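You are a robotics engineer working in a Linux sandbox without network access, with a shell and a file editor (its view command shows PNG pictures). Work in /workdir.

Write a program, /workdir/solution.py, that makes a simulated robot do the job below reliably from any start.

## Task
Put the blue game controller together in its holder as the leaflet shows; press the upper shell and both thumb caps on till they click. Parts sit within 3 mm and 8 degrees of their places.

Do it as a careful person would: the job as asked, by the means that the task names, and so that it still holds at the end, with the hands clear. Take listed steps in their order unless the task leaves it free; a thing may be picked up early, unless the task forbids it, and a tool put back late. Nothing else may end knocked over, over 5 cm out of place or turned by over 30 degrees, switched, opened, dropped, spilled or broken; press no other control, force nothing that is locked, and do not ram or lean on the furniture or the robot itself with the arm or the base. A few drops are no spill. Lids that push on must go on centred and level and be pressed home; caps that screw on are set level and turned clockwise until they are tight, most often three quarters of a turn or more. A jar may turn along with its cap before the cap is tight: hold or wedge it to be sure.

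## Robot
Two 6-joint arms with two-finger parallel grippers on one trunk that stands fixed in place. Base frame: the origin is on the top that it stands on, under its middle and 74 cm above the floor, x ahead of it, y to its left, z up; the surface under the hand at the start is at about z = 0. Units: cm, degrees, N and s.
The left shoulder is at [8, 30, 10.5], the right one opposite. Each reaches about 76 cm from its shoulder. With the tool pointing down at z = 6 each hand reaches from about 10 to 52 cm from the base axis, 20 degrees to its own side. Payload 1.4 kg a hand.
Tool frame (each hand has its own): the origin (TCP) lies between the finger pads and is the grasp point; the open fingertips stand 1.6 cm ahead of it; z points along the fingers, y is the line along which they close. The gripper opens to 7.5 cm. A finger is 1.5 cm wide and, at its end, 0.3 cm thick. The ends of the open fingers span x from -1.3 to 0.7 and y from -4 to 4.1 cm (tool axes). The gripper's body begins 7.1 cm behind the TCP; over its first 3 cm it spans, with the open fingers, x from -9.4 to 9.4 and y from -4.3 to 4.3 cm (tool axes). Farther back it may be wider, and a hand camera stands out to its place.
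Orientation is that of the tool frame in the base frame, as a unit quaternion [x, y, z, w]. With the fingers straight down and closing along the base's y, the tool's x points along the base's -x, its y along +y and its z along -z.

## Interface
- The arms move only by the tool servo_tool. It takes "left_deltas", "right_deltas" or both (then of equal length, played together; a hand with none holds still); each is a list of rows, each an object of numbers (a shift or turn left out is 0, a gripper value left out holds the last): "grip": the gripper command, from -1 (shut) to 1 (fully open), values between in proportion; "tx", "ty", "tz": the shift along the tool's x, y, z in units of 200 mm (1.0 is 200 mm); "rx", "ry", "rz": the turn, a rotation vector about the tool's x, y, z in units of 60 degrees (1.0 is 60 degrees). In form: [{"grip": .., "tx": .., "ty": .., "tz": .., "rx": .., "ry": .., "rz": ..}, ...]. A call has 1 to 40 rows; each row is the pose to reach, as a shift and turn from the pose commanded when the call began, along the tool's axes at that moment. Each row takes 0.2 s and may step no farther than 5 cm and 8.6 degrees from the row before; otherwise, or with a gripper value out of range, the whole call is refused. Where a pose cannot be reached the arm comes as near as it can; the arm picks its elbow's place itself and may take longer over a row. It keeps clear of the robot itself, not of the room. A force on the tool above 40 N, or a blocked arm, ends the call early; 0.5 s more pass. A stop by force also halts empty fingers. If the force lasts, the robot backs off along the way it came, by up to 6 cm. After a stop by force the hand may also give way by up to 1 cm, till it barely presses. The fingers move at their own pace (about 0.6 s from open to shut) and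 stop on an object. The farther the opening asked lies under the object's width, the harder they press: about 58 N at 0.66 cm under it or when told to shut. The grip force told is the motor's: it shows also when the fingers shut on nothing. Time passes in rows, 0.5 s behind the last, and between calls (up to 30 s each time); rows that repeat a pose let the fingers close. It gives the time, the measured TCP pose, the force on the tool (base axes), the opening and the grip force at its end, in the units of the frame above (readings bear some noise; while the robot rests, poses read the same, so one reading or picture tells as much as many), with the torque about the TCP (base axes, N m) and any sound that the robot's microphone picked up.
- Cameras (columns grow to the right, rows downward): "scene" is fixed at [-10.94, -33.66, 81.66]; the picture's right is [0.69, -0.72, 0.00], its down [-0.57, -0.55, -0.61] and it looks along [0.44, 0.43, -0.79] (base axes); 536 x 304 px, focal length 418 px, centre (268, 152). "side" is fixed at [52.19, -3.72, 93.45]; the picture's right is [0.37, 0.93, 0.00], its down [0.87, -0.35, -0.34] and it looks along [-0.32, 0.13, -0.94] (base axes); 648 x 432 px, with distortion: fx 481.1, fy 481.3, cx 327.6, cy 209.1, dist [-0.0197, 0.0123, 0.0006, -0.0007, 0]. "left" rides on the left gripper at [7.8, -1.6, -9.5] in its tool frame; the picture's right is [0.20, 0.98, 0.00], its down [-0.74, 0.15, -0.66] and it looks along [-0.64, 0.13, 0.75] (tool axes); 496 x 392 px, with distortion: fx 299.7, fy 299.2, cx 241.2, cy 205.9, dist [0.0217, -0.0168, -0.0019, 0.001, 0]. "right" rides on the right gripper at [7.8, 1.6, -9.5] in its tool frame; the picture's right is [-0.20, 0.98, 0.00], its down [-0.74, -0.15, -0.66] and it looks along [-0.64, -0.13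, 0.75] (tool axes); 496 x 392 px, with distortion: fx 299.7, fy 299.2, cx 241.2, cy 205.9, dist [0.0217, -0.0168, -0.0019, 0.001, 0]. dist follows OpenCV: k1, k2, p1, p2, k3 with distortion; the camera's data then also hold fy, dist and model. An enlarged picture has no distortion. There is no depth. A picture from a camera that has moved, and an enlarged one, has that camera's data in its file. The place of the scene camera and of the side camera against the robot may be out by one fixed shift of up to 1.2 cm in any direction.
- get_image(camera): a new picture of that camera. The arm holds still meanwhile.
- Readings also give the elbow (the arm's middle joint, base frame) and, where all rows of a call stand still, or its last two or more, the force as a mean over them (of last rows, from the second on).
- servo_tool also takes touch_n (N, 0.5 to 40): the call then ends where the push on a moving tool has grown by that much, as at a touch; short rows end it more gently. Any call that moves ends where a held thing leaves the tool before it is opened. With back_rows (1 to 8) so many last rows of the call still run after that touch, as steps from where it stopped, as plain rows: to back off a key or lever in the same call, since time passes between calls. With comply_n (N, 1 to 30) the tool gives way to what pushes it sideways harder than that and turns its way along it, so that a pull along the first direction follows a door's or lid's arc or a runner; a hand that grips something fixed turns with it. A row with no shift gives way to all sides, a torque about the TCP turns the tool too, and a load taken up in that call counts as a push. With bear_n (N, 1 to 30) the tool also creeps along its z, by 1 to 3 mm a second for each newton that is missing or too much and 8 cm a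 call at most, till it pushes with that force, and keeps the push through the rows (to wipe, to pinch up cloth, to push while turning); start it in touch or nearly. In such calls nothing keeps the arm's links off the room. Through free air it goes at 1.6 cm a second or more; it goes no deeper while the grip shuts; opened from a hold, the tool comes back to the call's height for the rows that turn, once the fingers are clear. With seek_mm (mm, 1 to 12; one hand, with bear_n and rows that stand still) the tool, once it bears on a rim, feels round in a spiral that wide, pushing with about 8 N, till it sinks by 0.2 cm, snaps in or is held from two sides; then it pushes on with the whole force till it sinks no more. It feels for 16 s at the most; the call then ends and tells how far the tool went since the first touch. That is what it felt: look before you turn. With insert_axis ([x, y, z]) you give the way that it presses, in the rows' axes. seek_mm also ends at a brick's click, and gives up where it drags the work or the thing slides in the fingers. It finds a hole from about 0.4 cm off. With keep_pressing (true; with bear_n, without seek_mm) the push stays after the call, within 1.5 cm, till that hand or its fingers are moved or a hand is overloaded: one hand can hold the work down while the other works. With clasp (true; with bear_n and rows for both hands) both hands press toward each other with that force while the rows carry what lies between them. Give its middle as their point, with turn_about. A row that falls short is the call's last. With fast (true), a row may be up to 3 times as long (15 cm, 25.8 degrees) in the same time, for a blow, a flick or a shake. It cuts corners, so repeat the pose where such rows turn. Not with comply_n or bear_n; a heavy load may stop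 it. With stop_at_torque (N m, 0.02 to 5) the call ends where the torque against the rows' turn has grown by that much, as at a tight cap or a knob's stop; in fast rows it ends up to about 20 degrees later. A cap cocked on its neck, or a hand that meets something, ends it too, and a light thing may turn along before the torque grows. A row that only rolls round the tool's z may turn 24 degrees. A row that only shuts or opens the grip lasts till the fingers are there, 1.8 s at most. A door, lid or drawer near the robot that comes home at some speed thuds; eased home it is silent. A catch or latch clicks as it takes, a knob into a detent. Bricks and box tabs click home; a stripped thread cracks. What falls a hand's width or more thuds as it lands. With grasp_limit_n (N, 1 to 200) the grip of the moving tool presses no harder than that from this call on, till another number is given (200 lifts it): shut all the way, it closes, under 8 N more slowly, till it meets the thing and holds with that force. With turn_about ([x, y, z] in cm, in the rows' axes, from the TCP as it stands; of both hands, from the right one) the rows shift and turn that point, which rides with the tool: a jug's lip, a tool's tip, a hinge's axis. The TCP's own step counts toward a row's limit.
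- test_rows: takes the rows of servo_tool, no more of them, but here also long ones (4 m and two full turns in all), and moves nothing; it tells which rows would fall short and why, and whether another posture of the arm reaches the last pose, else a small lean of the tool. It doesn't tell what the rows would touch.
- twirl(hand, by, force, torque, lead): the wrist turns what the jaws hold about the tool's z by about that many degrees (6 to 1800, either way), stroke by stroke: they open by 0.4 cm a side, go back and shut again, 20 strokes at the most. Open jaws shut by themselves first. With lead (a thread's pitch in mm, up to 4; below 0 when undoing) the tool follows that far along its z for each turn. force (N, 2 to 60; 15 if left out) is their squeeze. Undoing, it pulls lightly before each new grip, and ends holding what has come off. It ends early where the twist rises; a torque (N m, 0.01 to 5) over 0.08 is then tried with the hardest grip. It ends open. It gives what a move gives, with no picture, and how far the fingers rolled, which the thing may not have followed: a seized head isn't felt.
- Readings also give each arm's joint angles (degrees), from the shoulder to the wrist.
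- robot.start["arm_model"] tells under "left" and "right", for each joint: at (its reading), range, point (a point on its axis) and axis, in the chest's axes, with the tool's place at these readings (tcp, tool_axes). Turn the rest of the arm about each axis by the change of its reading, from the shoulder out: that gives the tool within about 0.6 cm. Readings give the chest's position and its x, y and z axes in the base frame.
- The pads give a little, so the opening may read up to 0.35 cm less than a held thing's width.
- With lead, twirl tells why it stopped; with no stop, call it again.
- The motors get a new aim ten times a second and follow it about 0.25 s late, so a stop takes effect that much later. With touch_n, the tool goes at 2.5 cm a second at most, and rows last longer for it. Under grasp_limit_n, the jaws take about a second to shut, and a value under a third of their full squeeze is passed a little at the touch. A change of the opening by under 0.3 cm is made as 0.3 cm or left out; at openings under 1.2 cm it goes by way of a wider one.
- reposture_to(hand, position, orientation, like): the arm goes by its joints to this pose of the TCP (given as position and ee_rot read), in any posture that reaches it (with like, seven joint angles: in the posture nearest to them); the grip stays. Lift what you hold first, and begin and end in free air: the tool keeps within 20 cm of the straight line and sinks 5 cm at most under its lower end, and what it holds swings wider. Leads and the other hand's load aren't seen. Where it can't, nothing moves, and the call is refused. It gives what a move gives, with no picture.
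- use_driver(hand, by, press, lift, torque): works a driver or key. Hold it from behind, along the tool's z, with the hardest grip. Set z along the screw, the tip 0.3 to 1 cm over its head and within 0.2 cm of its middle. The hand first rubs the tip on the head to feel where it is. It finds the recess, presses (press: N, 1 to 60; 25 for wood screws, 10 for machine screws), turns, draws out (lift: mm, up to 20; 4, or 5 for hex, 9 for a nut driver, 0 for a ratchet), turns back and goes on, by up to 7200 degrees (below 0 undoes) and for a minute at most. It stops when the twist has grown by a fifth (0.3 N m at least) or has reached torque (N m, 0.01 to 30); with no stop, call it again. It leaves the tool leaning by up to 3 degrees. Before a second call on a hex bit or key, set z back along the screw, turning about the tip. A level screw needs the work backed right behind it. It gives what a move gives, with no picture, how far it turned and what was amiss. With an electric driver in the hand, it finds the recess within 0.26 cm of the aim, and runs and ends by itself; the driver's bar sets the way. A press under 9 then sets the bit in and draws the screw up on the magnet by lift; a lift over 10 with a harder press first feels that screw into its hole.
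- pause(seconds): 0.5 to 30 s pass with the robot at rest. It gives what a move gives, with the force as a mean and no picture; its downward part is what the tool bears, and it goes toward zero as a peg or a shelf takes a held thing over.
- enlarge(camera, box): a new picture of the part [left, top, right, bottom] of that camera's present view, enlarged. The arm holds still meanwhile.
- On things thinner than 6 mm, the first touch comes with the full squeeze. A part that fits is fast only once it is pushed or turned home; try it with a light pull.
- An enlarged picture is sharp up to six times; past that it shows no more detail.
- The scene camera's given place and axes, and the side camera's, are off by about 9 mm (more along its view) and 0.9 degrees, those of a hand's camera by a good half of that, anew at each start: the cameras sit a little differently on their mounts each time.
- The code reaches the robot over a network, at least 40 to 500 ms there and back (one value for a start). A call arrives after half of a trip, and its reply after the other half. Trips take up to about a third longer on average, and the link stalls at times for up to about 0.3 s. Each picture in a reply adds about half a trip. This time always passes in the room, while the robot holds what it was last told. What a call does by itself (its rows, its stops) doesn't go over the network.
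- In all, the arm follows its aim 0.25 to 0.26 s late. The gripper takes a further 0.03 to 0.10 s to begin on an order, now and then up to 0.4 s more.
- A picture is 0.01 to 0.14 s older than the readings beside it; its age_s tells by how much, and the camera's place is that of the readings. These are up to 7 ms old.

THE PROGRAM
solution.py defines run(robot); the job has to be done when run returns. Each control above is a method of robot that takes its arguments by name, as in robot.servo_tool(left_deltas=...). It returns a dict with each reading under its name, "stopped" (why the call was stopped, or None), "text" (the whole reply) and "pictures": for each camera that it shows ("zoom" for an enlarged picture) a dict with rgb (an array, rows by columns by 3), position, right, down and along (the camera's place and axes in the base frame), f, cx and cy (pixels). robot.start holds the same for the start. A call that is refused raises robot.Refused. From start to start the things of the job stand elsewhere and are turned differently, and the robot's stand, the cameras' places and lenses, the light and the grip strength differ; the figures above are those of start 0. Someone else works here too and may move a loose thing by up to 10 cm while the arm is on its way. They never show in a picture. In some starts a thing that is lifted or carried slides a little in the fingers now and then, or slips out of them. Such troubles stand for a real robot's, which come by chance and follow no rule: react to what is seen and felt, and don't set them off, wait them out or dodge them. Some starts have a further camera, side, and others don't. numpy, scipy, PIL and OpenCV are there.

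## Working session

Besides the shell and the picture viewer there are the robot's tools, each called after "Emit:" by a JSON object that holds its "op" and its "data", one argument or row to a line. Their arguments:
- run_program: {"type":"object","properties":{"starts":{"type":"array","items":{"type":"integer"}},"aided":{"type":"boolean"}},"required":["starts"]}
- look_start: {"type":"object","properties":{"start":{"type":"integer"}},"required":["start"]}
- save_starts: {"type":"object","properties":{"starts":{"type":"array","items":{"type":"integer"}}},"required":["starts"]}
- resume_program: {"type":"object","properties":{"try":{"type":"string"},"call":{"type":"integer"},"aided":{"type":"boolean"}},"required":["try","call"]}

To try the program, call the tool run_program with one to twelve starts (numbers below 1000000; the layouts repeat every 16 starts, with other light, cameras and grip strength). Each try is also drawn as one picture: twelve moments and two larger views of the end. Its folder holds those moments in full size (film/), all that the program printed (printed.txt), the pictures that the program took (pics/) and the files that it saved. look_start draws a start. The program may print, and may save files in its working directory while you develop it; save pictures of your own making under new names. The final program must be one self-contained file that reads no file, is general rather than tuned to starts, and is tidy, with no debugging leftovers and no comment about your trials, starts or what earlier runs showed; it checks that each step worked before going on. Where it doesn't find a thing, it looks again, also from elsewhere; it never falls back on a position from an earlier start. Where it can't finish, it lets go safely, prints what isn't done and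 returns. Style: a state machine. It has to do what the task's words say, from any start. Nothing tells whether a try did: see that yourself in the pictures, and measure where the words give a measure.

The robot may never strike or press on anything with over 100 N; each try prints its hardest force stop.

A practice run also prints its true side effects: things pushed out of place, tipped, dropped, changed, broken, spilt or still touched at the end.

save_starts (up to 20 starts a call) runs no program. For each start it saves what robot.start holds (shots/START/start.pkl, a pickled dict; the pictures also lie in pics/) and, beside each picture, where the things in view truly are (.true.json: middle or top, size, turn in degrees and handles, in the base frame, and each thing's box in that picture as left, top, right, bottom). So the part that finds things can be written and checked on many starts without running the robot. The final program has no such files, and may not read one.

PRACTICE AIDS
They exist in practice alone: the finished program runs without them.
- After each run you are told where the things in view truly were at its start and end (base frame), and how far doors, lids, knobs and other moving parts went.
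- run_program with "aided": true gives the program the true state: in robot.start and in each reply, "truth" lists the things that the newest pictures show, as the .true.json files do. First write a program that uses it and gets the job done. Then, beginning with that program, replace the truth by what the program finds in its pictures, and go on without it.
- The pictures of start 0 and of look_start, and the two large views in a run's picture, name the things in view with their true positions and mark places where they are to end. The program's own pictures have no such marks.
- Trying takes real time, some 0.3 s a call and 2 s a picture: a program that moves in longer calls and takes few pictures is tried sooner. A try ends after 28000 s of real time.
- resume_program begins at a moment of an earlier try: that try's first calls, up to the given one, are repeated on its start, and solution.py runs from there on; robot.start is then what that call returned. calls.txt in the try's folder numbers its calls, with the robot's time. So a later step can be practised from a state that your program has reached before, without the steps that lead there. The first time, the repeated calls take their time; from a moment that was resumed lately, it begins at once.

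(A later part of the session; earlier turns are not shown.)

View /tmp/m.png

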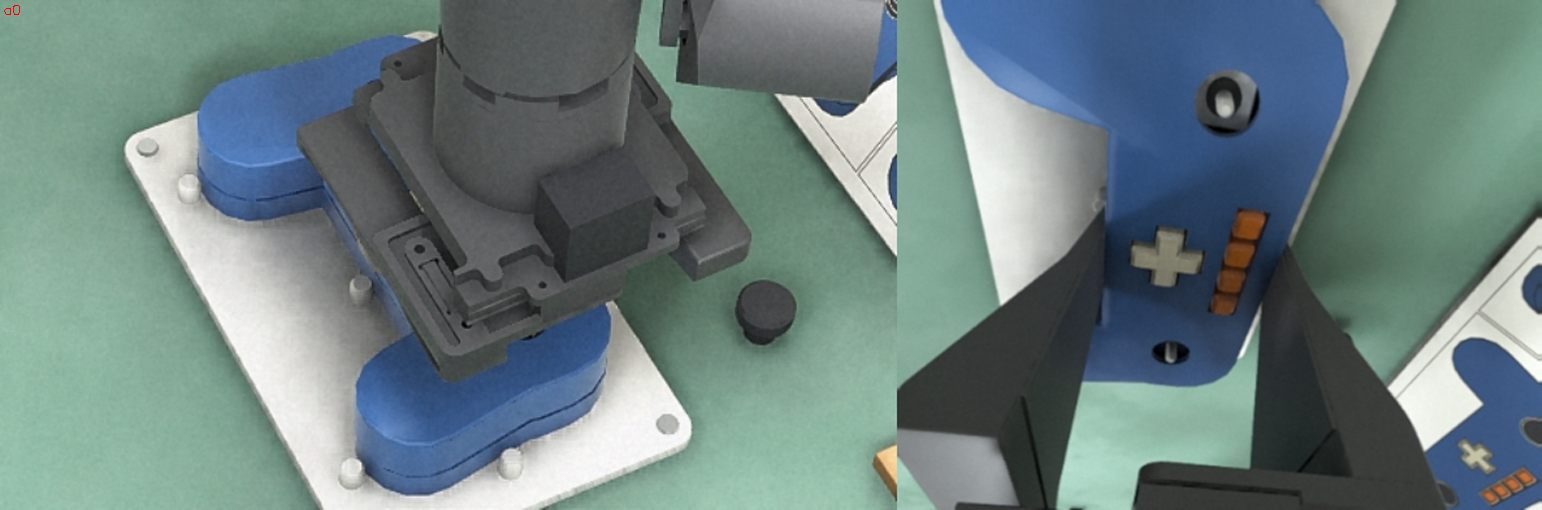

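```bash
cd /workdir; ls src dev; wc -l src/*
```

```text
dev:
base0.py
bench.py
ck.py
d_fit_old.py
errs.pkl
exp1.py
exp2.py
exp3.py
holder_poses.pkl
layouts.py
lib.py
load.py
models.py
obs.pkl
obs_battery.pkl
obs_board.pkl
obs_cap.pkl
obs_cross.pkl
obs_keys.pkl
obs_red.pkl
obs_upper.pkl
obs_yellow.pkl
ov.py
par.json
r.py
rect.py
rect2.py
snap.py
t1.py
t2.py
t3.py
t4.py
t5.py
t6.py
t7.py
t8.py
tail.py
view.py

src:
a_head.py
b_mesh.py
c_models.py
d_fit.py
e_arm.py
f_room.py
g_parts.py
h_bench.py
i_plan.py
j_job.py
   74 src/a_head.py
  107 src/b_mesh.py
  114 src/c_models.py
  252 src/d_fit.py
  249 src/e_arm.py
  125 src/f_room.py
   88 src/g_parts.py
  229 src/h_bench.py
  102 src/i_plan.py
  356 src/j_job.py
 1696 total
```

```bash
cd /workdir; cat src/a_head.py src/b_mesh.py src/c_models.py
```

```text
"""Assemble the blue game controller in its holder.

Every part is known as a small coloured mesh.  The hand cameras fit these meshes to the
edges in their pictures, which tells where a part lies, how it sits in the fingers and
where its seat is.  A state machine fetches, seats and checks one part after the other.
Units: cm, degrees, N.  Poses are 4x4 matrices.
"""
import itertools

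import cv2
import numpy as np
from scipy import ndimage
from scipy.spatial import ConvexHull
from scipy.spatial.distance import cdist
from scipy.spatial.transform import Rotation


# ---------------------------------------------------------------- poses

def pose(position=(0, 0, 0), rotation=None):
    T = np.eye(4)
    T[:3, 3] = position
    if rotation is not None:
        T[:3, :3] = rotation
    return T


def turn(vector):
    """Rotation matrix of a rotation vector given in degrees."""
    return cv2.Rodrigues(np.radians(np.asarray(vector, float)))[0]


def turn_vector(rotation):
    return Rotation.from_matrix(rotation[:3, :3]).as_rotvec(degrees=True)


def flat(x=0.0, y=0.0, z=0.0, yaw=0.0):
    return pose((x, y, z), turn((0, 0, yaw)))


def inv(T):
    return pose(-T[:3, :3].T @ T[:3, 3], T[:3, :3].T)


def apply(T, points):
    return np.asarray(points, float) @ T[:3, :3].T + T[:3, 3]


def yaw_of(T):
    return np.degrees(np.arctan2(T[1, 0] - T[0, 1], T[0, 0] + T[1, 1]))


def tilt_of(T):
    return np.degrees(np.arccos(np.clip(T[2, 2], -1, 1)))


def wrap(angle, period=360.0):
    return (angle + period / 2) % period - period / 2


def norm(vector):
    return float(np.linalg.norm(vector))


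def nudged(T, step):
    """T shifted by step[:3] and turned about its own origin by step[3:]."""
    return pose(T[:3, 3] + step[:3], turn(step[3:]) @ T[:3, :3])


def step_between(A, B):
    """The step that nudges A onto B."""
    return np.r_[B[:3, 3] - A[:3, 3], turn_vector(B[:3, :3] @ A[:3, :3].T)]


# ---------------------------------------------------------------- meshes

def circle(radius, x=0.0, y=0.0, corners=20):
    a = np.arange(corners) * 2 * np.pi / corners
    radius *= 1 + (np.pi / corners) ** 2 / 3
    return np.c_[x + radius * np.cos(a), y + radius * np.sin(a)]


def oblong(length, width, x=0.0, y=0.0, radius=0.0):
    """Counter-clockwise outline of a rectangle, with rounded corners if a radius is given."""
    points = []
    for k, (sx, sy) in enumerate(((1, 1), (-1, 1), (-1, -1), (1, -1))):
        for a in np.radians(90 * k + np.linspace(0, 90, 4 if radius else 1)):
            points.append((x + sx * (length / 2 - radius) + radius * np.cos(a),
                           y + sy * (width / 2 - radius) + radius * np.sin(a)))
    return np.array(points)


def cross(length, width, x=0.0, y=0.0):
    a, b = length / 2, width / 2
    quarter = np.array([a - 1j * b, a + 1j * b, b + 1j * b])
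    points = np.concatenate([quarter * 1j ** k for k in range(4)])
    return np.c_[x + points.real, y + points.imag]


def inset(outline, by):
    side = np.roll(outline, -1, 0) - outline
    ahead = np.c_[-side[:, 1], side[:, 0]] / np.linalg.norm(side, axis=1)[:, None]
    behind = np.roll(ahead, 1, 0)
    return outline + by * (ahead + behind) / (1 + (ahead * behind).sum(1))[:, None]


def triangulate(outline):
    """Ear clipping of a counter-clockwise polygon."""
    def area(a, b, c):
        return (b[0] - a[0]) * (c[..., 1] - a[1]) - (b[1] - a[1]) * (c[..., 0] - a[0])

    left, triangles = list(range(len(outline))), []
    while len(left) > 2:
        for k in range(len(left)):
            ear = [left[k - 2], left[k - 1], left[k]]
            a, b, c = outline[ear]
            rest = outline[[i for i in left if i not in ear]]
            inside = (area(a, b, rest) > 0) & (area(b, c, rest) > 0) & (area(c, a, rest) > 0)
            if area(a, b, c) > 0 and not inside.any():
                break
        triangles.append(ear)
        left.remove(ear[1])
    return triangles


SOLID, PIERCED, MOUTH = range(3)


class Mesh:
    """Coloured triangles, and the lines between them that may show as edges.

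    A line of sight that passes both mouths of a hole goes on through all pierced faces.
    """

    def __init__(self):
        self.points = np.zeros((0, 3))
        self.faces = np.zeros((0, 3), int)
        self.colours = np.zeros((0, 3))
        self.kinds = np.zeros(0, int)
        self.lines = np.zeros((0, 2), int)

    def loft(self, colour, *rings, kind=SOLID):
        """Skin rings of (outline, height[, colour from here on]) and close the last one."""
        n = len(rings[0][0])
        here = np.arange(n)
        after = (here + 1) % n
        for k, (outline, height, *paint) in enumerate(rings):
            colour = paint[0] if paint else colour
            first = len(self.points)
            self.points = np.vstack([self.points, np.c_[outline, np.broadcast_to(height, n)]])
            lines = [np.c_[here, after]]
            if k < len(rings) - 1:
                faces = np.vstack([np.c_[here, after, after + n], np.c_[here, after + n, here + n]])
                lines.append(np.c_[here, here + n])
            else:
                faces = np.array(triangulate(outline))
            self.faces = np.vstack([self.faces, faces + first])
            self.lines = np.vstack([self.lines, np.vstack(lines) + first])
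            self.colours = np.vstack([self.colours, np.tile(colour, (len(faces), 1))])
            self.kinds = np.r_[self.kinds, np.full(len(faces), kind)]
        return self

    def prism(self, colour, outline, foot, top):
        return self.loft(colour, (outline, foot), (outline, top))

    def patch(self, colour, outline, height, kind=SOLID):
        return self.loft(colour, (outline, height + 0.002), kind=kind)


def joined(placed):
    """One mesh out of several (mesh, pose) pairs."""
    whole = Mesh()
    for mesh, T in placed:
        whole.faces = np.vstack([whole.faces, mesh.faces + len(whole.points)])
        whole.lines = np.vstack([whole.lines, mesh.lines + len(whole.points)])
        whole.colours = np.vstack([whole.colours, mesh.colours])
        whole.kinds = np.r_[whole.kinds, mesh.kinds]
        whole.points = np.vstack([whole.points, apply(T, mesh.points)])
    return whole


# ---------------------------------------------------------------- the things of the job
# The holder's frame lies on the table under the lower shell: x runs along the controller
# to the robot's right, y away from the robot.  A part's frame lies in its underside.

TABLE, BLACK, GREY, WHITE = (85, 125, 100), (42, 42, 44), (165, 165, 165), (205, 205, 200)
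BLUE, DEEP_BLUE, ORANGE = (55, 100, 170), (42, 78, 135), (225, 120, 40)

HALF_OUTLINE = np.array([(3.77, -0.97), (4.07, -2.81), (4.33, -3.53), (4.85, -4.10), (5.56, -4.42), (6.33, -4.44),
                         (7.05, -4.16), (7.59, -3.65), (7.91, -2.97), (7.94, -2.23), (7.46, 0.83), (7.50, 2.36),
                         (7.32, 3.27), (6.85, 3.97), (6.14, 4.45), (5.30, 4.62)])
OUTLINE = np.vstack([HALF_OUTLINE, HALF_OUTLINE[::-1] * (-1, 1)])
FLOOR, RIM, POST_TOP = 0.9, 1.81, 2.1


def plate_mesh():
    mesh = Mesh().prism((200, 200, 195), oblong(18.92, 12.33, radius=0.77), 0, 0.6)
    pins = [(0, 5.07), (0, -1.42)]
    for side in (1, -1):
        pins += [(side * 4.49, 5.07), (side * 8.05, -0.06), (side * 6.24, -4.89)]
        for y in (5.4, -5.38):
            mesh.patch((150, 150, 150), circle(0.4, side * 8.7, y, 12), 0.6)
    for x, y in pins:
        mesh.loft((200, 200, 195), (circle(0.4, x, y, 10), 0.6), (circle(0.32, x, y, 10), 1.42))
    return mesh


def lower_shell_mesh():
    inner = inset(OUTLINE, 0.23)
    mesh = Mesh().loft(BLUE, (inset(OUTLINE, 0.045), 0.6), (OUTLINE, RIM), (inner, RIM), (inner, FLOOR, DEEP_BLUE))
    for side in (1, -1):
        ring, well = circle(1.24, side * 5.92, -2.36), circle(1.033, side * 5.92, -2.36)
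        mesh.loft(BLUE, (ring, FLOOR), (ring, 1.515), (well, 1.515), (well, FLOOR + 0.01, DEEP_BLUE))
        mesh.prism(BLUE, oblong(4.37, 0.22, 0, 1.8 + side * 1.67), FLOOR, 1.25)
        mesh.prism(BLUE, oblong(0.22, 2.3, side * 2.6, 1.8), FLOOR, 1.25)
        for y in (0.33, 3.43):
            mesh.prism(BLUE, circle(0.35, side * 3.5, y, 12), FLOOR, POST_TOP)
        mesh.prism(BLUE, circle(0.187, side * 3.5, 3.43, 10), POST_TOP, 2.7)
    return mesh


def motor_mesh(band, weight):
    body = circle(0.99, corners=28)
    mesh = Mesh().loft((60, 70, 70), (body, 0), (body, 0.23, band), (body, 1.47, (115, 150, 135)),
                       (body, 1.73, (170, 170, 175)))
    return mesh.prism((150, 110, 25), circle(weight, corners=28), 1.885, 2.3)


def battery_mesh():
    mesh = Mesh().prism(WHITE, oblong(4.8, 3.02, radius=0.185), 0, 1.0)
    for y in (1.0, -1.0):
        mesh.patch(ORANGE, oblong(4.2, 0.5, 0, y), 1.0)
    return mesh.patch(ORANGE, circle(0.33, corners=12), 1.0)


def board_mesh():
    mesh = Mesh().prism((30, 85, 45), oblong(12.4, 4.4, radius=0.57), 0, 0.16)
    for outer, inner in ((oblong(2.395, 2.395, 0, -0.8, 0.29), oblong(1.477, 1.477, 0, -0.8, 0.01)),
                         (oblong(5.49, 1.39, 0, 1.448, 0.2), oblong(5.075, 0.98, 0, 1.448, 0.01))):
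        mesh.loft(GREY, (outer, 0.16), (outer, 0.58), (inner, 0.58), (inner, 0.255, (125, 125, 125)))
    for x in (5.0, -5.0):
        box, stick = oblong(1.58, 1.58, x), circle(0.21, x, 0, 10)
        mesh.loft((80, 100, 85), (box, 0.16), (box, 1.067, GREY))
        mesh.prism(BLACK, circle(0.44, x, 0, 12), 1.067, 1.29)
        mesh.loft(WHITE, (stick, 1.29), (stick, 1.95), (circle(0.12, x, 0, 10), 2.09))
    return mesh


def key_row_mesh():
    strip = oblong(5.0, 0.9)
    mesh = Mesh().loft((75, 75, 78), (strip, 0), (strip, 0.52, (50, 50, 52)))
    for x in 1.157 * np.arange(-1.5, 2):
        key, crown = oblong(0.92, 0.835, x, 0, 0.145), oblong(0.6, 0.52, x, 0, 0.08)
        mesh.loft((255, 140, 40), (key, 0.52), (key, 1.48), (crown, 1.7, (220, 120, 38)))
    return mesh


def cross_key_mesh():
    side, disc, arms = (185, 182, 150), circle(1.25, corners=24), cross(2.21, 0.806)
    mesh = Mesh().prism(side, oblong(1.4, 1.4), 0, 0.3).loft(side, (disc, 0.3), (disc, 0.51, (160, 157, 130)))
    return mesh.loft(side, (arms, 0.51), (arms, 1.51, (175, 172, 142)), (inset(arms, 0.126), 1.7, (190, 187, 155)))


def upper_shell_mesh():
    top, dark = 1.83, (22, 34, 50)
    mesh = Mesh().loft((65, 110, 185), (OUTLINE, 0), (OUTLINE, top), kind=PIERCED)
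    for hole in (circle(0.77, 5.0, 1.86), circle(0.77, -5.0, 1.86), cross(2.37, 0.97, 0, 1.07),
                 oblong(4.52, 0.93, 0, 3.295)):
        mesh.patch(dark, hole, top, MOUTH).patch(dark, hole, top - 0.25, MOUTH)
    return mesh


def cap_mesh():
    stem, head, crown = (circle(radius, corners=24) for radius in (0.58, 1.0, 0.88))
    return Mesh().loft(BLACK, (stem, 0), (stem, 1.04), (head, 1.04), (head, 1.565, (50, 50, 52)),
                       (crown, 1.7, (56, 56, 58)))


def finger_mesh(opening):
    """Both fingers in the tool frame: wedges whose straight edge faces the hand camera."""
    mesh = Mesh()
    for side in (1, -1):
        rings = []
        for z, back, thickness in ((-7.5, -6.4, 2.38), (-4.78, -6.4, 2.38), (-2.67, -4.36, 1.47),
                                   (-0.86, -2.86, 0.71), (1.6, -0.44, 0.26)):
            front, inner = 0.7 - 0.014 * (1.6 - z), 0.054 * (1.6 - z) - 0.05
            middle = side * (opening + thickness + inner) / 2
            rings.append((oblong(front - back, thickness - inner, (front + back) / 2, middle), z))
        mesh.loft(BLACK, *rings)
    return mesh


PLATE, LOWER_SHELL = plate_mesh(), lower_shell_mesh()
```

```bash
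cd /workdir; cat src/d_fit.py src/e_arm.py
```

```text
# ---------------------------------------------------------------- fitting meshes to pictures

# Log colour to (brightness, red-green, yellow-blue); brightness counts less, for shadows.
OPPONENT = np.array([[0.25, 0.25, 0.25], [0.9, -0.9, 0.0], [0.5, 0.5, -1.0]], np.float32)


def opponent(rgb):
    return np.log(np.asarray(rgb, np.float32) + 12) @ OPPONENT.T


class View:
    """A picture without distortion, and the pose of its camera."""

    def __init__(self, picture, camera_pose=None):
        self.rgb = np.asarray(picture["rgb"], np.float32)
        self.height, self.width = self.rgb.shape[:2]
        self.f = float(picture["f"])
        self.centre = np.array([picture["cx"], picture["cy"]], float) - 0.5
        if picture.get("dist") is not None:
            K = np.array([[self.f, 0, self.centre[0]], [0, self.f, self.centre[1]], [0, 0, 1]])
            lens = K.copy()
            lens[1, 1] = picture.get("fy", self.f)
            maps = cv2.initUndistortRectifyMap(lens, np.asarray(picture["dist"], float), None, K,
                                               (self.width, self.height), cv2.CV_32FC1)
            self.rgb = cv2.remap(self.rgb, *maps, cv2.INTER_LINEAR, borderMode=cv2.BORDER_REPLICATE)
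        if camera_pose is None:
            axes = np.c_[picture["right"], picture["down"], picture["along"]]
            camera_pose = pose(picture["position"], Rotation.from_matrix(axes).as_matrix())
        self.pose = camera_pose

    def project(self, points):
        """Pixels and depths of points."""
        local = apply(inv(self.pose), points)
        depth = local[..., 2]
        return self.centre + self.f * local[..., :2] / np.maximum(depth, 0.5)[..., None], depth

    def on_plane(self, pixels, height=0.0):
        rays = np.c_[(np.atleast_2d(pixels) - self.centre) / self.f, np.ones(len(np.atleast_2d(pixels)))]
        rays = rays @ self.pose[:3, :3].T
        reach = (height - self.pose[2, 3]) / np.minimum(rays[:, 2], -1e-3)
        return self.pose[:3, 3] + rays * reach[:, None]

    def holds(self, pixels, margin=0.0):
        return ((pixels > margin) & (pixels < np.array([self.width, self.height]) - 1 - margin)).all(-1)

    def box(self, point, size):
        """The part of the picture that shows `size` cm around a point, enlarged six times at most."""
        pixel, depth = self.project(point)
        whole = np.array([self.width, self.height], float)
        half = whole / 2 * np.clip(self.f * size / max(depth, 1.0) / whole.min(), 1 / 6, 1)
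        middle = np.clip(pixel, half, whole - half)
        return np.clip(np.r_[middle - half, middle + half], 0, np.tile(whole, 2)).tolist()

    def sample(self, pixels):
        pixels = np.asarray(pixels, np.float32)
        return cv2.remap(self.rgb, pixels[..., 0], pixels[..., 1], cv2.INTER_LINEAR,
                         borderMode=cv2.BORDER_REPLICATE)


class Render:
    """Tells which face of some placed meshes a view shows at a pixel."""

    def __init__(self, view, placed):
        corners = np.vstack([apply(T, mesh.points)[mesh.faces] for mesh, T in placed])
        colours = np.vstack([mesh.colours for mesh, _ in placed])
        kinds = np.concatenate([mesh.kinds for mesh, _ in placed])
        normals = np.cross(corners[:, 1] - corners[:, 0], corners[:, 2] - corners[:, 0])
        normals /= np.linalg.norm(normals, axis=1)[:, None] + 1e-12
        pixels, depth = view.project(corners)
        corner = np.concatenate([pixels, np.ones(pixels.shape[:2] + (1,))], -1)
        keep = ((depth > 0.5).all(1) & (np.linalg.det(corner) < -0.02) & (pixels.max(1) > 0).all(1)
                & (pixels.min(1) < (view.width, view.height)).all(1))
        self.low, self.high = pixels[keep].min(1), pixels[keep].max(1)
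        self.weights = np.linalg.inv(corner[keep])
        self.planes = np.vstack([np.einsum("fij,fj->fi", self.weights, 1 / depth[keep]), np.zeros(3)])
        shade = 0.62 + 0.38 * np.maximum(normals[keep, 2:], 0)
        self.colours = np.vstack([colours[keep] * shade, TABLE])
        self.kinds = kinds[keep]

    def faces_at(self, pixels):
        """Index of the nearest face at each pixel (-1 is the table), and the colour that it has there."""
        x, y = pixels[:, :1].astype(np.float32), pixels[:, 1:].astype(np.float32)
        point, face = np.nonzero((x >= self.low[:, 0]) & (x <= self.high[:, 0])
                                 & (y >= self.low[:, 1]) & (y <= self.high[:, 1]))
        where = np.c_[pixels[point], np.ones(len(point))]
        inside = (np.einsum("ni,nij->nj", where, self.weights[face]) > -1e-6).all(1)
        in_hole = np.bincount(point[inside & (self.kinds[face] == MOUTH)], minlength=len(pixels)) > 1
        inside &= ~in_hole[point] | (self.kinds[face] == SOLID)
        order = np.argsort((where[inside] * self.planes[face[inside]]).sum(1))
        found = np.full(len(pixels), -1)
        found[point[inside][order]] = face[inside][order]
        return found, self.colours[found] * np.where(in_hole, 0.45, 1.0)[:, None]

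    def nearness(self, faces, pixels):
        return (np.c_[pixels, np.ones(len(pixels))] * self.planes[faces]).sum(1)


class Edges:
    """Points on the edges that a placed mesh should show in a view, with their colour steps."""

    def __init__(self, view, mesh, T, others=(), spacing=4.0):
        self.view = view
        ends, depth = view.project(apply(T, mesh.points)[mesh.lines])
        along = ends[:, 1] - ends[:, 0]
        length = np.linalg.norm(along, axis=1) * (depth > 0.5).all(1)
        spacing = max(spacing, np.minimum(length, 500).sum() / 5000)
        total = np.cumsum(np.minimum(length, 2000))
        marks = np.arange(spacing / 2, total[-1], spacing)
        line = np.searchsorted(total, marks)
        share = 1 - (total[line] - marks) / np.minimum(length[line], 2000)
        start, end = mesh.points[mesh.lines[line].T]
        points = start + share[:, None] * (end - start)
        pixels, depth = view.project(apply(T, points))
        normals = np.c_[along[line, 1], -along[line, 0]] / length[line, None]

        render = Render(view, [(mesh, T), *others])
        (front, ahead), (back, behind) = (render.faces_at(pixels + side * normals) for side in (1.5, -1.5))
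        nearest = np.maximum(render.nearness(front, pixels), render.nearness(back, pixels))
        steps = opponent(ahead) - opponent(behind)
        size = np.linalg.norm(steps, axis=1)
        keep = view.holds(pixels, 3) & (np.abs(nearest * depth - 1) * depth < 0.02) & (size > 0.1)
        self.points, self.pixels, self.normals = points[keep], pixels[keep], normals[keep]
        self.size, self.trust = size[keep], np.ones((keep.sum(), 3), np.float32)
        self.trust[np.linalg.norm(steps[keep, 1:], axis=1) > 0.12, 0] = 0.5
        steps = steps[keep] * self.trust
        self.steps = steps / np.linalg.norm(steps, axis=1)[:, None]

    def __len__(self):
        return len(self.points)

    def strength(self, slope, step):
        """0..1: how sharp some edges are, and how well their colour steps agree with the expected
        ones.  Both are indexed by point first.  Shadows may turn a step round, so each counts a little."""
        extra = (slice(None),) + (None,) * (step.ndim - 2)
        step = step * self.trust[extra]
        agreement = (step * self.steps[extra]).sum(-1) / np.sqrt((step ** 2).sum(-1) + 1e-9)
        slope = (slope ** 2).sum(-1)
        return slope / (slope + (0.012 + 0.03 * self.size[extra]) ** 2) * (0.3 + 0.7 * np.maximum(agreement, 0))

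    def search(self, reach):
        """Find the likeliest edges across each point: their offsets in pixels and strengths."""
        offsets = np.arange(-int(reach) - 4, int(reach) + 4.5, 0.5)
        across = self.pixels[:, None] + offsets[:, None] * self.normals[:, None]
        tangent = self.normals[:, None, ::-1] * (1, -1)
        colour = sum(self.view.sample(across + k * tangent) for k in (-1.5, 0, 1.5)) / 3
        slope = 2 * ndimage.gaussian_filter1d(colour, 1.6, axis=1, order=1)
        step = ndimage.gaussian_filter1d(opponent(colour), 3.2, axis=1, order=1)
        strength = self.strength((slope / (colour + 12)) @ OPPONENT.T, step)
        steepness = np.linalg.norm(slope, axis=2)
        before, here, after = steepness[:, :-2], steepness[:, 1:-1], steepness[:, 2:]
        peaks = strength[:, 1:-1] * ((here > before) & (here >= after))
        exact = offsets[1:-1] + 0.25 * (after - before) / np.maximum(2 * here - before - after, 1e-6)
        best = np.argsort(-peaks, axis=1)[:, :4]
        self.offsets = np.take_along_axis(exact, best, 1)
        self.strengths = np.take_along_axis(peaks, best, 1)

    def match(self, T, spread):
        """Distance of each point, placed by T, to its likeliest edge, and the belief in it."""
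        pixels, _ = self.view.project(apply(T, self.points))
        gaps = self.offsets - ((pixels - self.pixels) * self.normals).sum(1)[:, None]
        belief = self.strengths * np.exp(-0.5 * (gaps / spread) ** 2)
        best = belief.argmax(1)[:, None]
        return np.take_along_axis(gaps, best, 1)[:, 0], np.take_along_axis(belief, best, 1)[:, 0]

    def jacobian(self, T):
        """Pixels that each point moves across its edge for each unit of a step of T."""
        world = apply(T, self.points)
        pixels, depth = self.view.project(world)
        local = np.c_[self.view.f * self.normals, -((pixels - self.view.centre) * self.normals).sum(1)]
        shift = (local / depth[:, None]) @ self.view.pose[:3, :3].T
        return np.c_[shift, np.radians(np.cross(world - T[:3, 3], shift))]


class Fit:
    """The pose at which a mesh best explains the edges in some views.

    `slack` holds the standard deviations of the guess along and about its own axes.  `score`
    is the share of the expected edges that were found, `doubt` the deviations that remain.
    """

    def __init__(self, views, mesh, guess, slack, others=(), reach=8.0, start=None):
        axes = np.kron(np.eye(2), guess[:3, :3])
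        prior = axes @ np.diag(1 / np.asarray(slack, float) ** 2) @ axes.T
        self.pose = guess if start is None else start
        self.score, self.count, self.doubt = 0.0, 0, np.asarray(slack, float)
        for spreads in ((reach, reach, reach / 1.5, reach / 2), (reach / 2, reach / 3, 2, 1.5), (1.5, 1, 1)):
            edges = [e for e in (Edges(v, mesh, self.pose, others) for v in views) if len(e) > 5]
            if not edges:
                self.score = 0.0
                return
            for e in edges:
                e.search(1.5 * spreads[0])
            for spread in spreads:
                gap, belief = np.hstack([e.match(self.pose, spread) for e in edges])
                J = np.vstack([e.jacobian(self.pose) for e in edges])
                weighted = J.T * belief / (1.3 * spread) ** 2
                information = weighted @ J + prior
                pull = weighted @ gap + prior @ step_between(self.pose, guess)
                self.pose = nudged(self.pose, np.linalg.solve(information, pull))
        belief = np.concatenate([e.match(self.pose, 1.2)[1] for e in edges])
        self.score, self.count = float(belief.mean()), len(belief)
        self.doubt = np.sqrt(np.diag(np.linalg.inv(information)))


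def sweep(view, mesh, guesses, radius, others=(), keep=1):
    """Slide the edges of each guessed pose over the picture, by up to `radius` cm.

    Gives the best (score, pose) pairs; the poses keep their heights.
    """
    depth = view.project(guesses[0][:3, 3])[1]
    cell = max(1.0, view.f / depth * np.ptp(mesh.points[:, :2], axis=0).max() / 70, view.f / depth * radius / 28)
    colours = opponent(cv2.GaussianBlur(view.rgb, (0, 0), 0.7 * cell))
    rows, columns = int(view.height / cell), int(view.width / cell)
    shrink = np.float32([[cell, 0, 0], [0, cell, 0]])
    colours = cv2.warpAffine(colours, shrink, (columns, rows), flags=cv2.INTER_LINEAR | cv2.WARP_INVERSE_MAP)
    span = int(radius * view.f / depth / cell) + 1
    slopes = [np.pad(g, ((span + 1,) * 2, (span + 1,) * 2, (0, 0))) for g in np.gradient(colours, axis=(1, 0))]
    windows = [np.lib.stride_tricks.sliding_window_view(g, (2 * span + 1,) * 2, (0, 1)) for g in slopes]
    results = []
    for guess in guesses:
        edges = Edges(view, mesh, guess, others, spacing=max(2.5, 2 * cell))
        if len(edges) < 8:
            continue
        x, y = np.round(edges.pixels / cell).astype(int).T + 1
        normals = edges.normals.astype(np.float32)[:, :, None, None, None]
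        gradient = np.moveaxis(windows[0][y, x] * normals[:, 0] + windows[1][y, x] * normals[:, 1], 1, -1)
        scores = edges.strength(0.6 * gradient, gradient).mean(0)
        row, column = np.unravel_index(scores.argmax(), scores.shape)
        middle = apply(guess, edges.points.mean(0))
        shifted = view.project(middle)[0] + cell * np.array([column - span, row - span])
        shift = view.on_plane(shifted, middle[2])[0] - middle
        results.append((float(scores.max()), pose(shift) @ guess))
    return sorted(results, key=lambda r: -r[0])[:keep]


def close_fit(views, mesh, guess, slack, others=(), radius=0.3):
    """The better of two fits: one that sets out from the guess, and one from the best place within a radius of it."""
    starts = [guess] + [T for _, T in sweep(views[0], mesh, [guess], radius, others)]
    rough = max((Fit(views[:1], mesh, guess, slack, others, 5.0, start) for start in starts), key=lambda fit: fit.score)
    return Fit(views, mesh, guess, slack, others, 4.0, rough.pose)


def reckoned(seen, eye, expected, slack, doubt):
    """The shift along the line of sight that best squares a point that was seen with its expected place.

    Only its size tells how far off a thing is, which leaves some `doubt`.  `slack` is that of the expected place.
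    """
    sight = (seen - eye) / norm(seen - eye)
    weights = sight / np.square(slack)
    return pose(sight * (weights @ (expected - seen)) / (weights @ sight + 1 / doubt ** 2))


# ---------------------------------------------------------------- arms and hands

DOWN = pose(rotation=np.diag([-1.0, 1.0, -1.0]))
FINGER_TIP, FULL_OPENING = 1.8, 7.5
RAIL = np.array(list(itertools.product(np.linspace(-9.4, 0.7, 6), (-4.3, -2, 0, 2, 4.3), (-7.1, -10))))
WRIST_MOTOR = np.array(list(itertools.product((0, 3, 5.9), (-3, 0, 3), (-3, 3))))
FINGER_EDGE = np.array([(x, min(0.2 + 0.27 * depth, 2.4) if depth < 6 else 2.4, FINGER_TIP - depth)
                        for depth in (0, 0.6, 1.3, 2.1, 3.1, 4.3, 6.4, 8.7)
                        for x in np.linspace(0.7, -0.44 - depth, 4)])


def raised(T, by):
    return pose((0, 0, by)) @ T


def backed(tool, rise):
    """A tool pose drawn back along the fingers until it has risen by so much."""
    return tool @ pose((0, 0, rise / tool[2, 2]))


def line(start, goal, pace):
    """Poses on the straight way to a goal, `pace` cm apart at most."""
    step = step_between(start, goal)
    count = int(max(norm(step[:3]) / pace, norm(step[3:]) / 8.0)) + 1
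    return [nudged(start, step * k / count) for k in range(1, count + 1)]


class Arm:
    """Kinematics of one arm, and balls that enclose it."""

    def __init__(self, start, side):
        model = start["arm_model"][side]
        chest = pose(start["chest position"], np.array(start["chest axes"]).T)
        self.moving = [k for k, (low, high) in enumerate(model["range"]) if high > low]
        self.at, self.range, points, axes = (np.array(model[key], float)[self.moving]
                                             for key in ("at", "range", "point", "axis"))
        self.points = apply(chest, points)
        self.axes = axes @ chest[:3, :3].T / np.linalg.norm(axes, axis=1)[:, None]
        self.tool = chest @ pose(model["tcp"], Rotation.from_matrix(np.array(model["tool_axes"]).T).as_matrix())
        self.base = self.points[0, :2]
        camera = View(start["pictures"][side]).pose
        self.camera = inv(reading_of(start, side)) @ camera

    def chain(self, joints):
        """The tool's pose, and a point on each joint's axis with that axis."""
        R, shift, points, axes = np.eye(3), np.zeros(3), [], []
        for angle, point, axis in zip(joints - self.at, self.points, self.axes):
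            points.append(R @ point + shift)
            axes.append(R @ axis)
            R = R @ turn(axis * angle)
            shift = points[-1] - R @ point
        return pose(shift, R) @ self.tool, np.array(points), np.array(axes)

    def bearing(self, T):
        """Direction in which the wrist stands out from the base when the tool is at T."""
        wrist = apply(T, apply(inv(self.tool), self.points[-1]))[:2] - self.base
        return np.degrees(np.arctan2(wrist[1], wrist[0]))

    def distance(self, T):
        return norm(T[:2, 3] - self.base)

    def solve(self, T, margin=3.0):
        """Joint angles that put the tool at T, or None."""
        if not 8 < self.distance(T) < 68:
            return None
        joints = self.at.copy()
        swing = wrap(self.bearing(T) - self.bearing(self.tool))
        joints[0] += swing * self.axes[0, 2]
        joints[-1] = wrap(joints[-1] + (yaw_of(T @ inv(self.tool)) - swing) * self.axes[-1, 2])
        if abs(joints[-1]) > self.range[-1, 1] + 30:
            return None
        weights = np.array([1, 1, 1, 0.35, 0.35, 0.35])
        for _ in range(14):
            joints = np.clip(joints, self.range[:, 0] + margin, self.range[:, 1] - margin)
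            tool, points, axes = self.chain(joints)
            miss = weights * np.r_[T[:3, 3] - tool[:3, 3],
                                   np.degrees(cv2.Rodrigues(T[:3, :3] @ tool[:3, :3].T)[0].ravel())]
            if norm(miss) < 0.05:
                return joints
            J = weights[:, None] * np.vstack([np.radians(np.cross(axes, tool[:3, 3] - points)).T, axes.T])
            step = np.linalg.solve(J.T @ J + 2e-4 * np.eye(6), J.T @ miss)
            joints = joints + step * min(1.0, 30 / np.abs(step).max())
        return None

    def balls(self, joints, opening, tool=None):
        """Rows of x, y, z and radius that outline the arm and its hand."""
        model, points, axes = self.chain(joints)
        share = np.linspace(0, 1, 6)[:, None]
        links = np.vstack([points[1] + share[2:] * (points[2] - points[1]), points[2] + share * (points[3] - points[2])])
        wrist = pose(points[4], np.c_[axes[4], np.cross(axes[5], axes[4]), axes[5]])
        fingers = FINGER_EDGE + (0, opening / 2, 0)
        hand = np.vstack([self.camera[:3, 3] - 1.1 * self.camera[:3, 2], RAIL, fingers, fingers * (1, -1, 1)])
        centres = np.vstack([links, apply(model if tool is None else tool, hand), apply(wrist, WRIST_MOTOR)])
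        return np.c_[centres, np.r_[np.full(len(links), 4.6), 2.0, np.zeros(len(centres) - len(links) - 1)]]


def reading_of(reply, side):
    return pose(reply[side + "_position"], Rotation.from_quat(reply[side + "_ee_rot"]).as_matrix())


class Setback(Exception):
    """A step didn't work."""


class Link:
    """Calls the robot's controls, and counts the clicks that their replies tell of."""

    def __init__(self, robot):
        self.robot, self.start, self.clicks = robot, robot.start, 0

    def __call__(self, control, **arguments):
        try:
            reply = getattr(self.robot, control)(**arguments)
        except self.robot.Refused as refusal:
            raise Setback(f"refused: {refusal}") from refusal
        self.clicks += sum(line.startswith("heard") and ("snap" in line or "click" in line)
                           for line in reply["text"].splitlines())
        return reply


class Camera:
    def __init__(self, link, name):
        self.link, self.name = link, name
        self.lens = View(link.start["pictures"][name])
        self.doubt = np.array([0.7, 1.0, 1.0])

    def look(self, at=None, size=None):
        """The whole view, or `size` cm around a point enlarged."""
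        if at is None:
            return View(self.link("get_image", camera=self.name)["pictures"][self.name], self.lens.pose)
        return View(self.link("enlarge", camera=self.name, box=self.lens.box(at, size))["pictures"]["zoom"], self.lens.pose)

    def in_front(self):
        """Placed meshes that belong to the camera's own carrier."""
        return []

    def anchor(self, seen, truth):
        """Put the camera's pose right by a thing that a fit has placed at `seen`."""
        self.lens.pose = truth @ inv(seen.pose) @ self.lens.pose


class Hand(Camera):
    """One hand with its camera.

    The readings are some millimetres and degrees off.  `error` is the step that puts them right,
    as far as the pictures have told, in axes that swing with the arm; `doubt` is how unsure the
    height and the two tilts still are.  `pose` is the reading put right.
    """

    def __init__(self, link, name):
        super().__init__(link, name)
        self.arm = Arm(link.start, name)
        self.mount, self.calibrated = self.arm.camera, False
        self.error, self.doubt = np.zeros(6), np.array([0.5, 3.0, 3.0])
        self.joints = self.home_joints = np.array(link.start[name + "_joint angles"], float)[self.arm.moving]
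        self.note(link.start)
        self.home = self.aim = self.read

    def note(self, reply):
        joints = np.array(reply[self.name + "_joint angles"], float)[self.arm.moving]
        grown = np.hypot(self.doubt, norm(joints - self.joints) * np.array([0.006, 0.02, 0.02]))
        self.doubt = np.maximum(self.doubt, np.minimum(grown, (0.4, 1.2, 1.2)))
        self.reply, self.joints = reply, joints
        self.read = reading_of(reply, self.name)
        self.opening = float(reply[self.name + "_width"])
        self.force = np.array(reply[self.name + "_ft_force"], float)

    def swing(self, T):
        return np.kron(np.eye(2), turn((0, 0, self.arm.bearing(T))))

    def put_right(self, reading):
        return nudged(reading, self.swing(reading) @ self.error)

    @property
    def pose(self):
        return self.put_right(self.read)

    def reading_for(self, T):
        rough = nudged(T, -self.swing(T) @ self.error)
        return nudged(T, -self.swing(rough) @ self.error)

    def anchor(self, seen, truth):
        self.error = self.swing(self.read).T @ step_between(self.read, truth @ inv(seen.pose) @ self.pose)
        self.doubt = np.minimum(self.doubt, np.maximum(3 * seen.doubt[2:5], (0.08, 0.3, 0.3)))

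    # ------------------------------------------------ moving

    def play(self, poses, opening=None, gain=1.0, **options):
        """Run through poses, one a row, and give the reason for a stop.

        The soft joints lag behind `aim`, the reading that they were last sent to.  `gain` is the
        share of that lag which is made up for: none where the hand touches something.
        """
        self.aim = nudged(self.aim, gain * step_between(self.aim, self.read))
        readings = [self.reading_for(T) for T in poses]
        readings = line(self.aim, readings[0], 4.5) + readings[1:]
        for first in range(0, len(readings), 40):
            rows = []
            for T in readings[first:first + 40]:
                move = inv(self.aim) @ T
                values = np.r_[move[:3, 3] / 20, turn_vector(move) / 60]
                rows.append(dict(zip(("tx", "ty", "tz", "rx", "ry", "rz"), values.tolist())))
                if opening is not None:
                    rows[-1]["grip"] = float(np.clip(2 * opening / FULL_OPENING - 1, -1, 1))
            self.note(self.link("servo_tool", **{self.name + "_deltas": rows}, **options))
            self.aim = self.read if self.reply["stopped"] or "bear_n" in options else T
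            if self.reply["stopped"]:
                return self.reply["stopped"]
        return None

    def go(self, goal, opening=None, pace=3.0, gain=1.0, **options):
        start = nudged(self.aim, gain * step_between(self.aim, self.read))
        return self.play(line(self.put_right(start), goal, pace), opening, gain, **options)

    def settle(self, goal, within=0.1, pace=3.0):
        """Go to a pose, and make up for the joints' friction in further small moves."""
        stopped = self.go(goal, pace=pace, gain=0.7)
        for _ in range(3):
            miss = step_between(self.pose, goal)
            if stopped or norm(miss[:3]) + norm(miss[3:]) / 15 < within or self.force[2] > 7:
                break
            stopped = self.go(goal, gain=0.6)
        return stopped

    def set_fingers(self, opening, **options):
        self.play([self.put_right(self.aim)], opening, 0.0, **options)

    # ------------------------------------------------ looking

    def look(self, at=None, size=None):
        self.lens.pose = self.pose @ self.mount
        return super().look(at, size)

    def in_front(self):
        return [(finger_mesh(self.opening), self.pose)]

    def calibrate(self):
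        """Find out from the fingers in the picture how the camera sits on its mount."""
        mesh, tool = self.in_front()[0]
        views = [self.look(), self.look(apply(tool, (-1, 0, -1)), self.opening + 3)]
        guesses = [pose(views[0].pose[:3, 2] * depth) @ tool for depth in np.arange(-1.2, 1.3, 0.3)]
        fits = [Fit(views[:1], mesh, T, (0.5, 0.5, 0.5, 0.4, 0.4, 0.4), reach=6)
                for _, T in sweep(views[0], mesh, guesses, 1.3, keep=3)]
        rough = max(fits, key=lambda fit: fit.score).pose
        fit = Fit(views, mesh, pose(rough[:3, 3], tool[:3, :3]), (0.5, 0.5, 0.5, 0.1, 0.1, 0.1), reach=5, start=rough)
        if fit.score > 0.4:
            self.mount, self.calibrated = inv(fit.pose) @ views[0].pose, True
```

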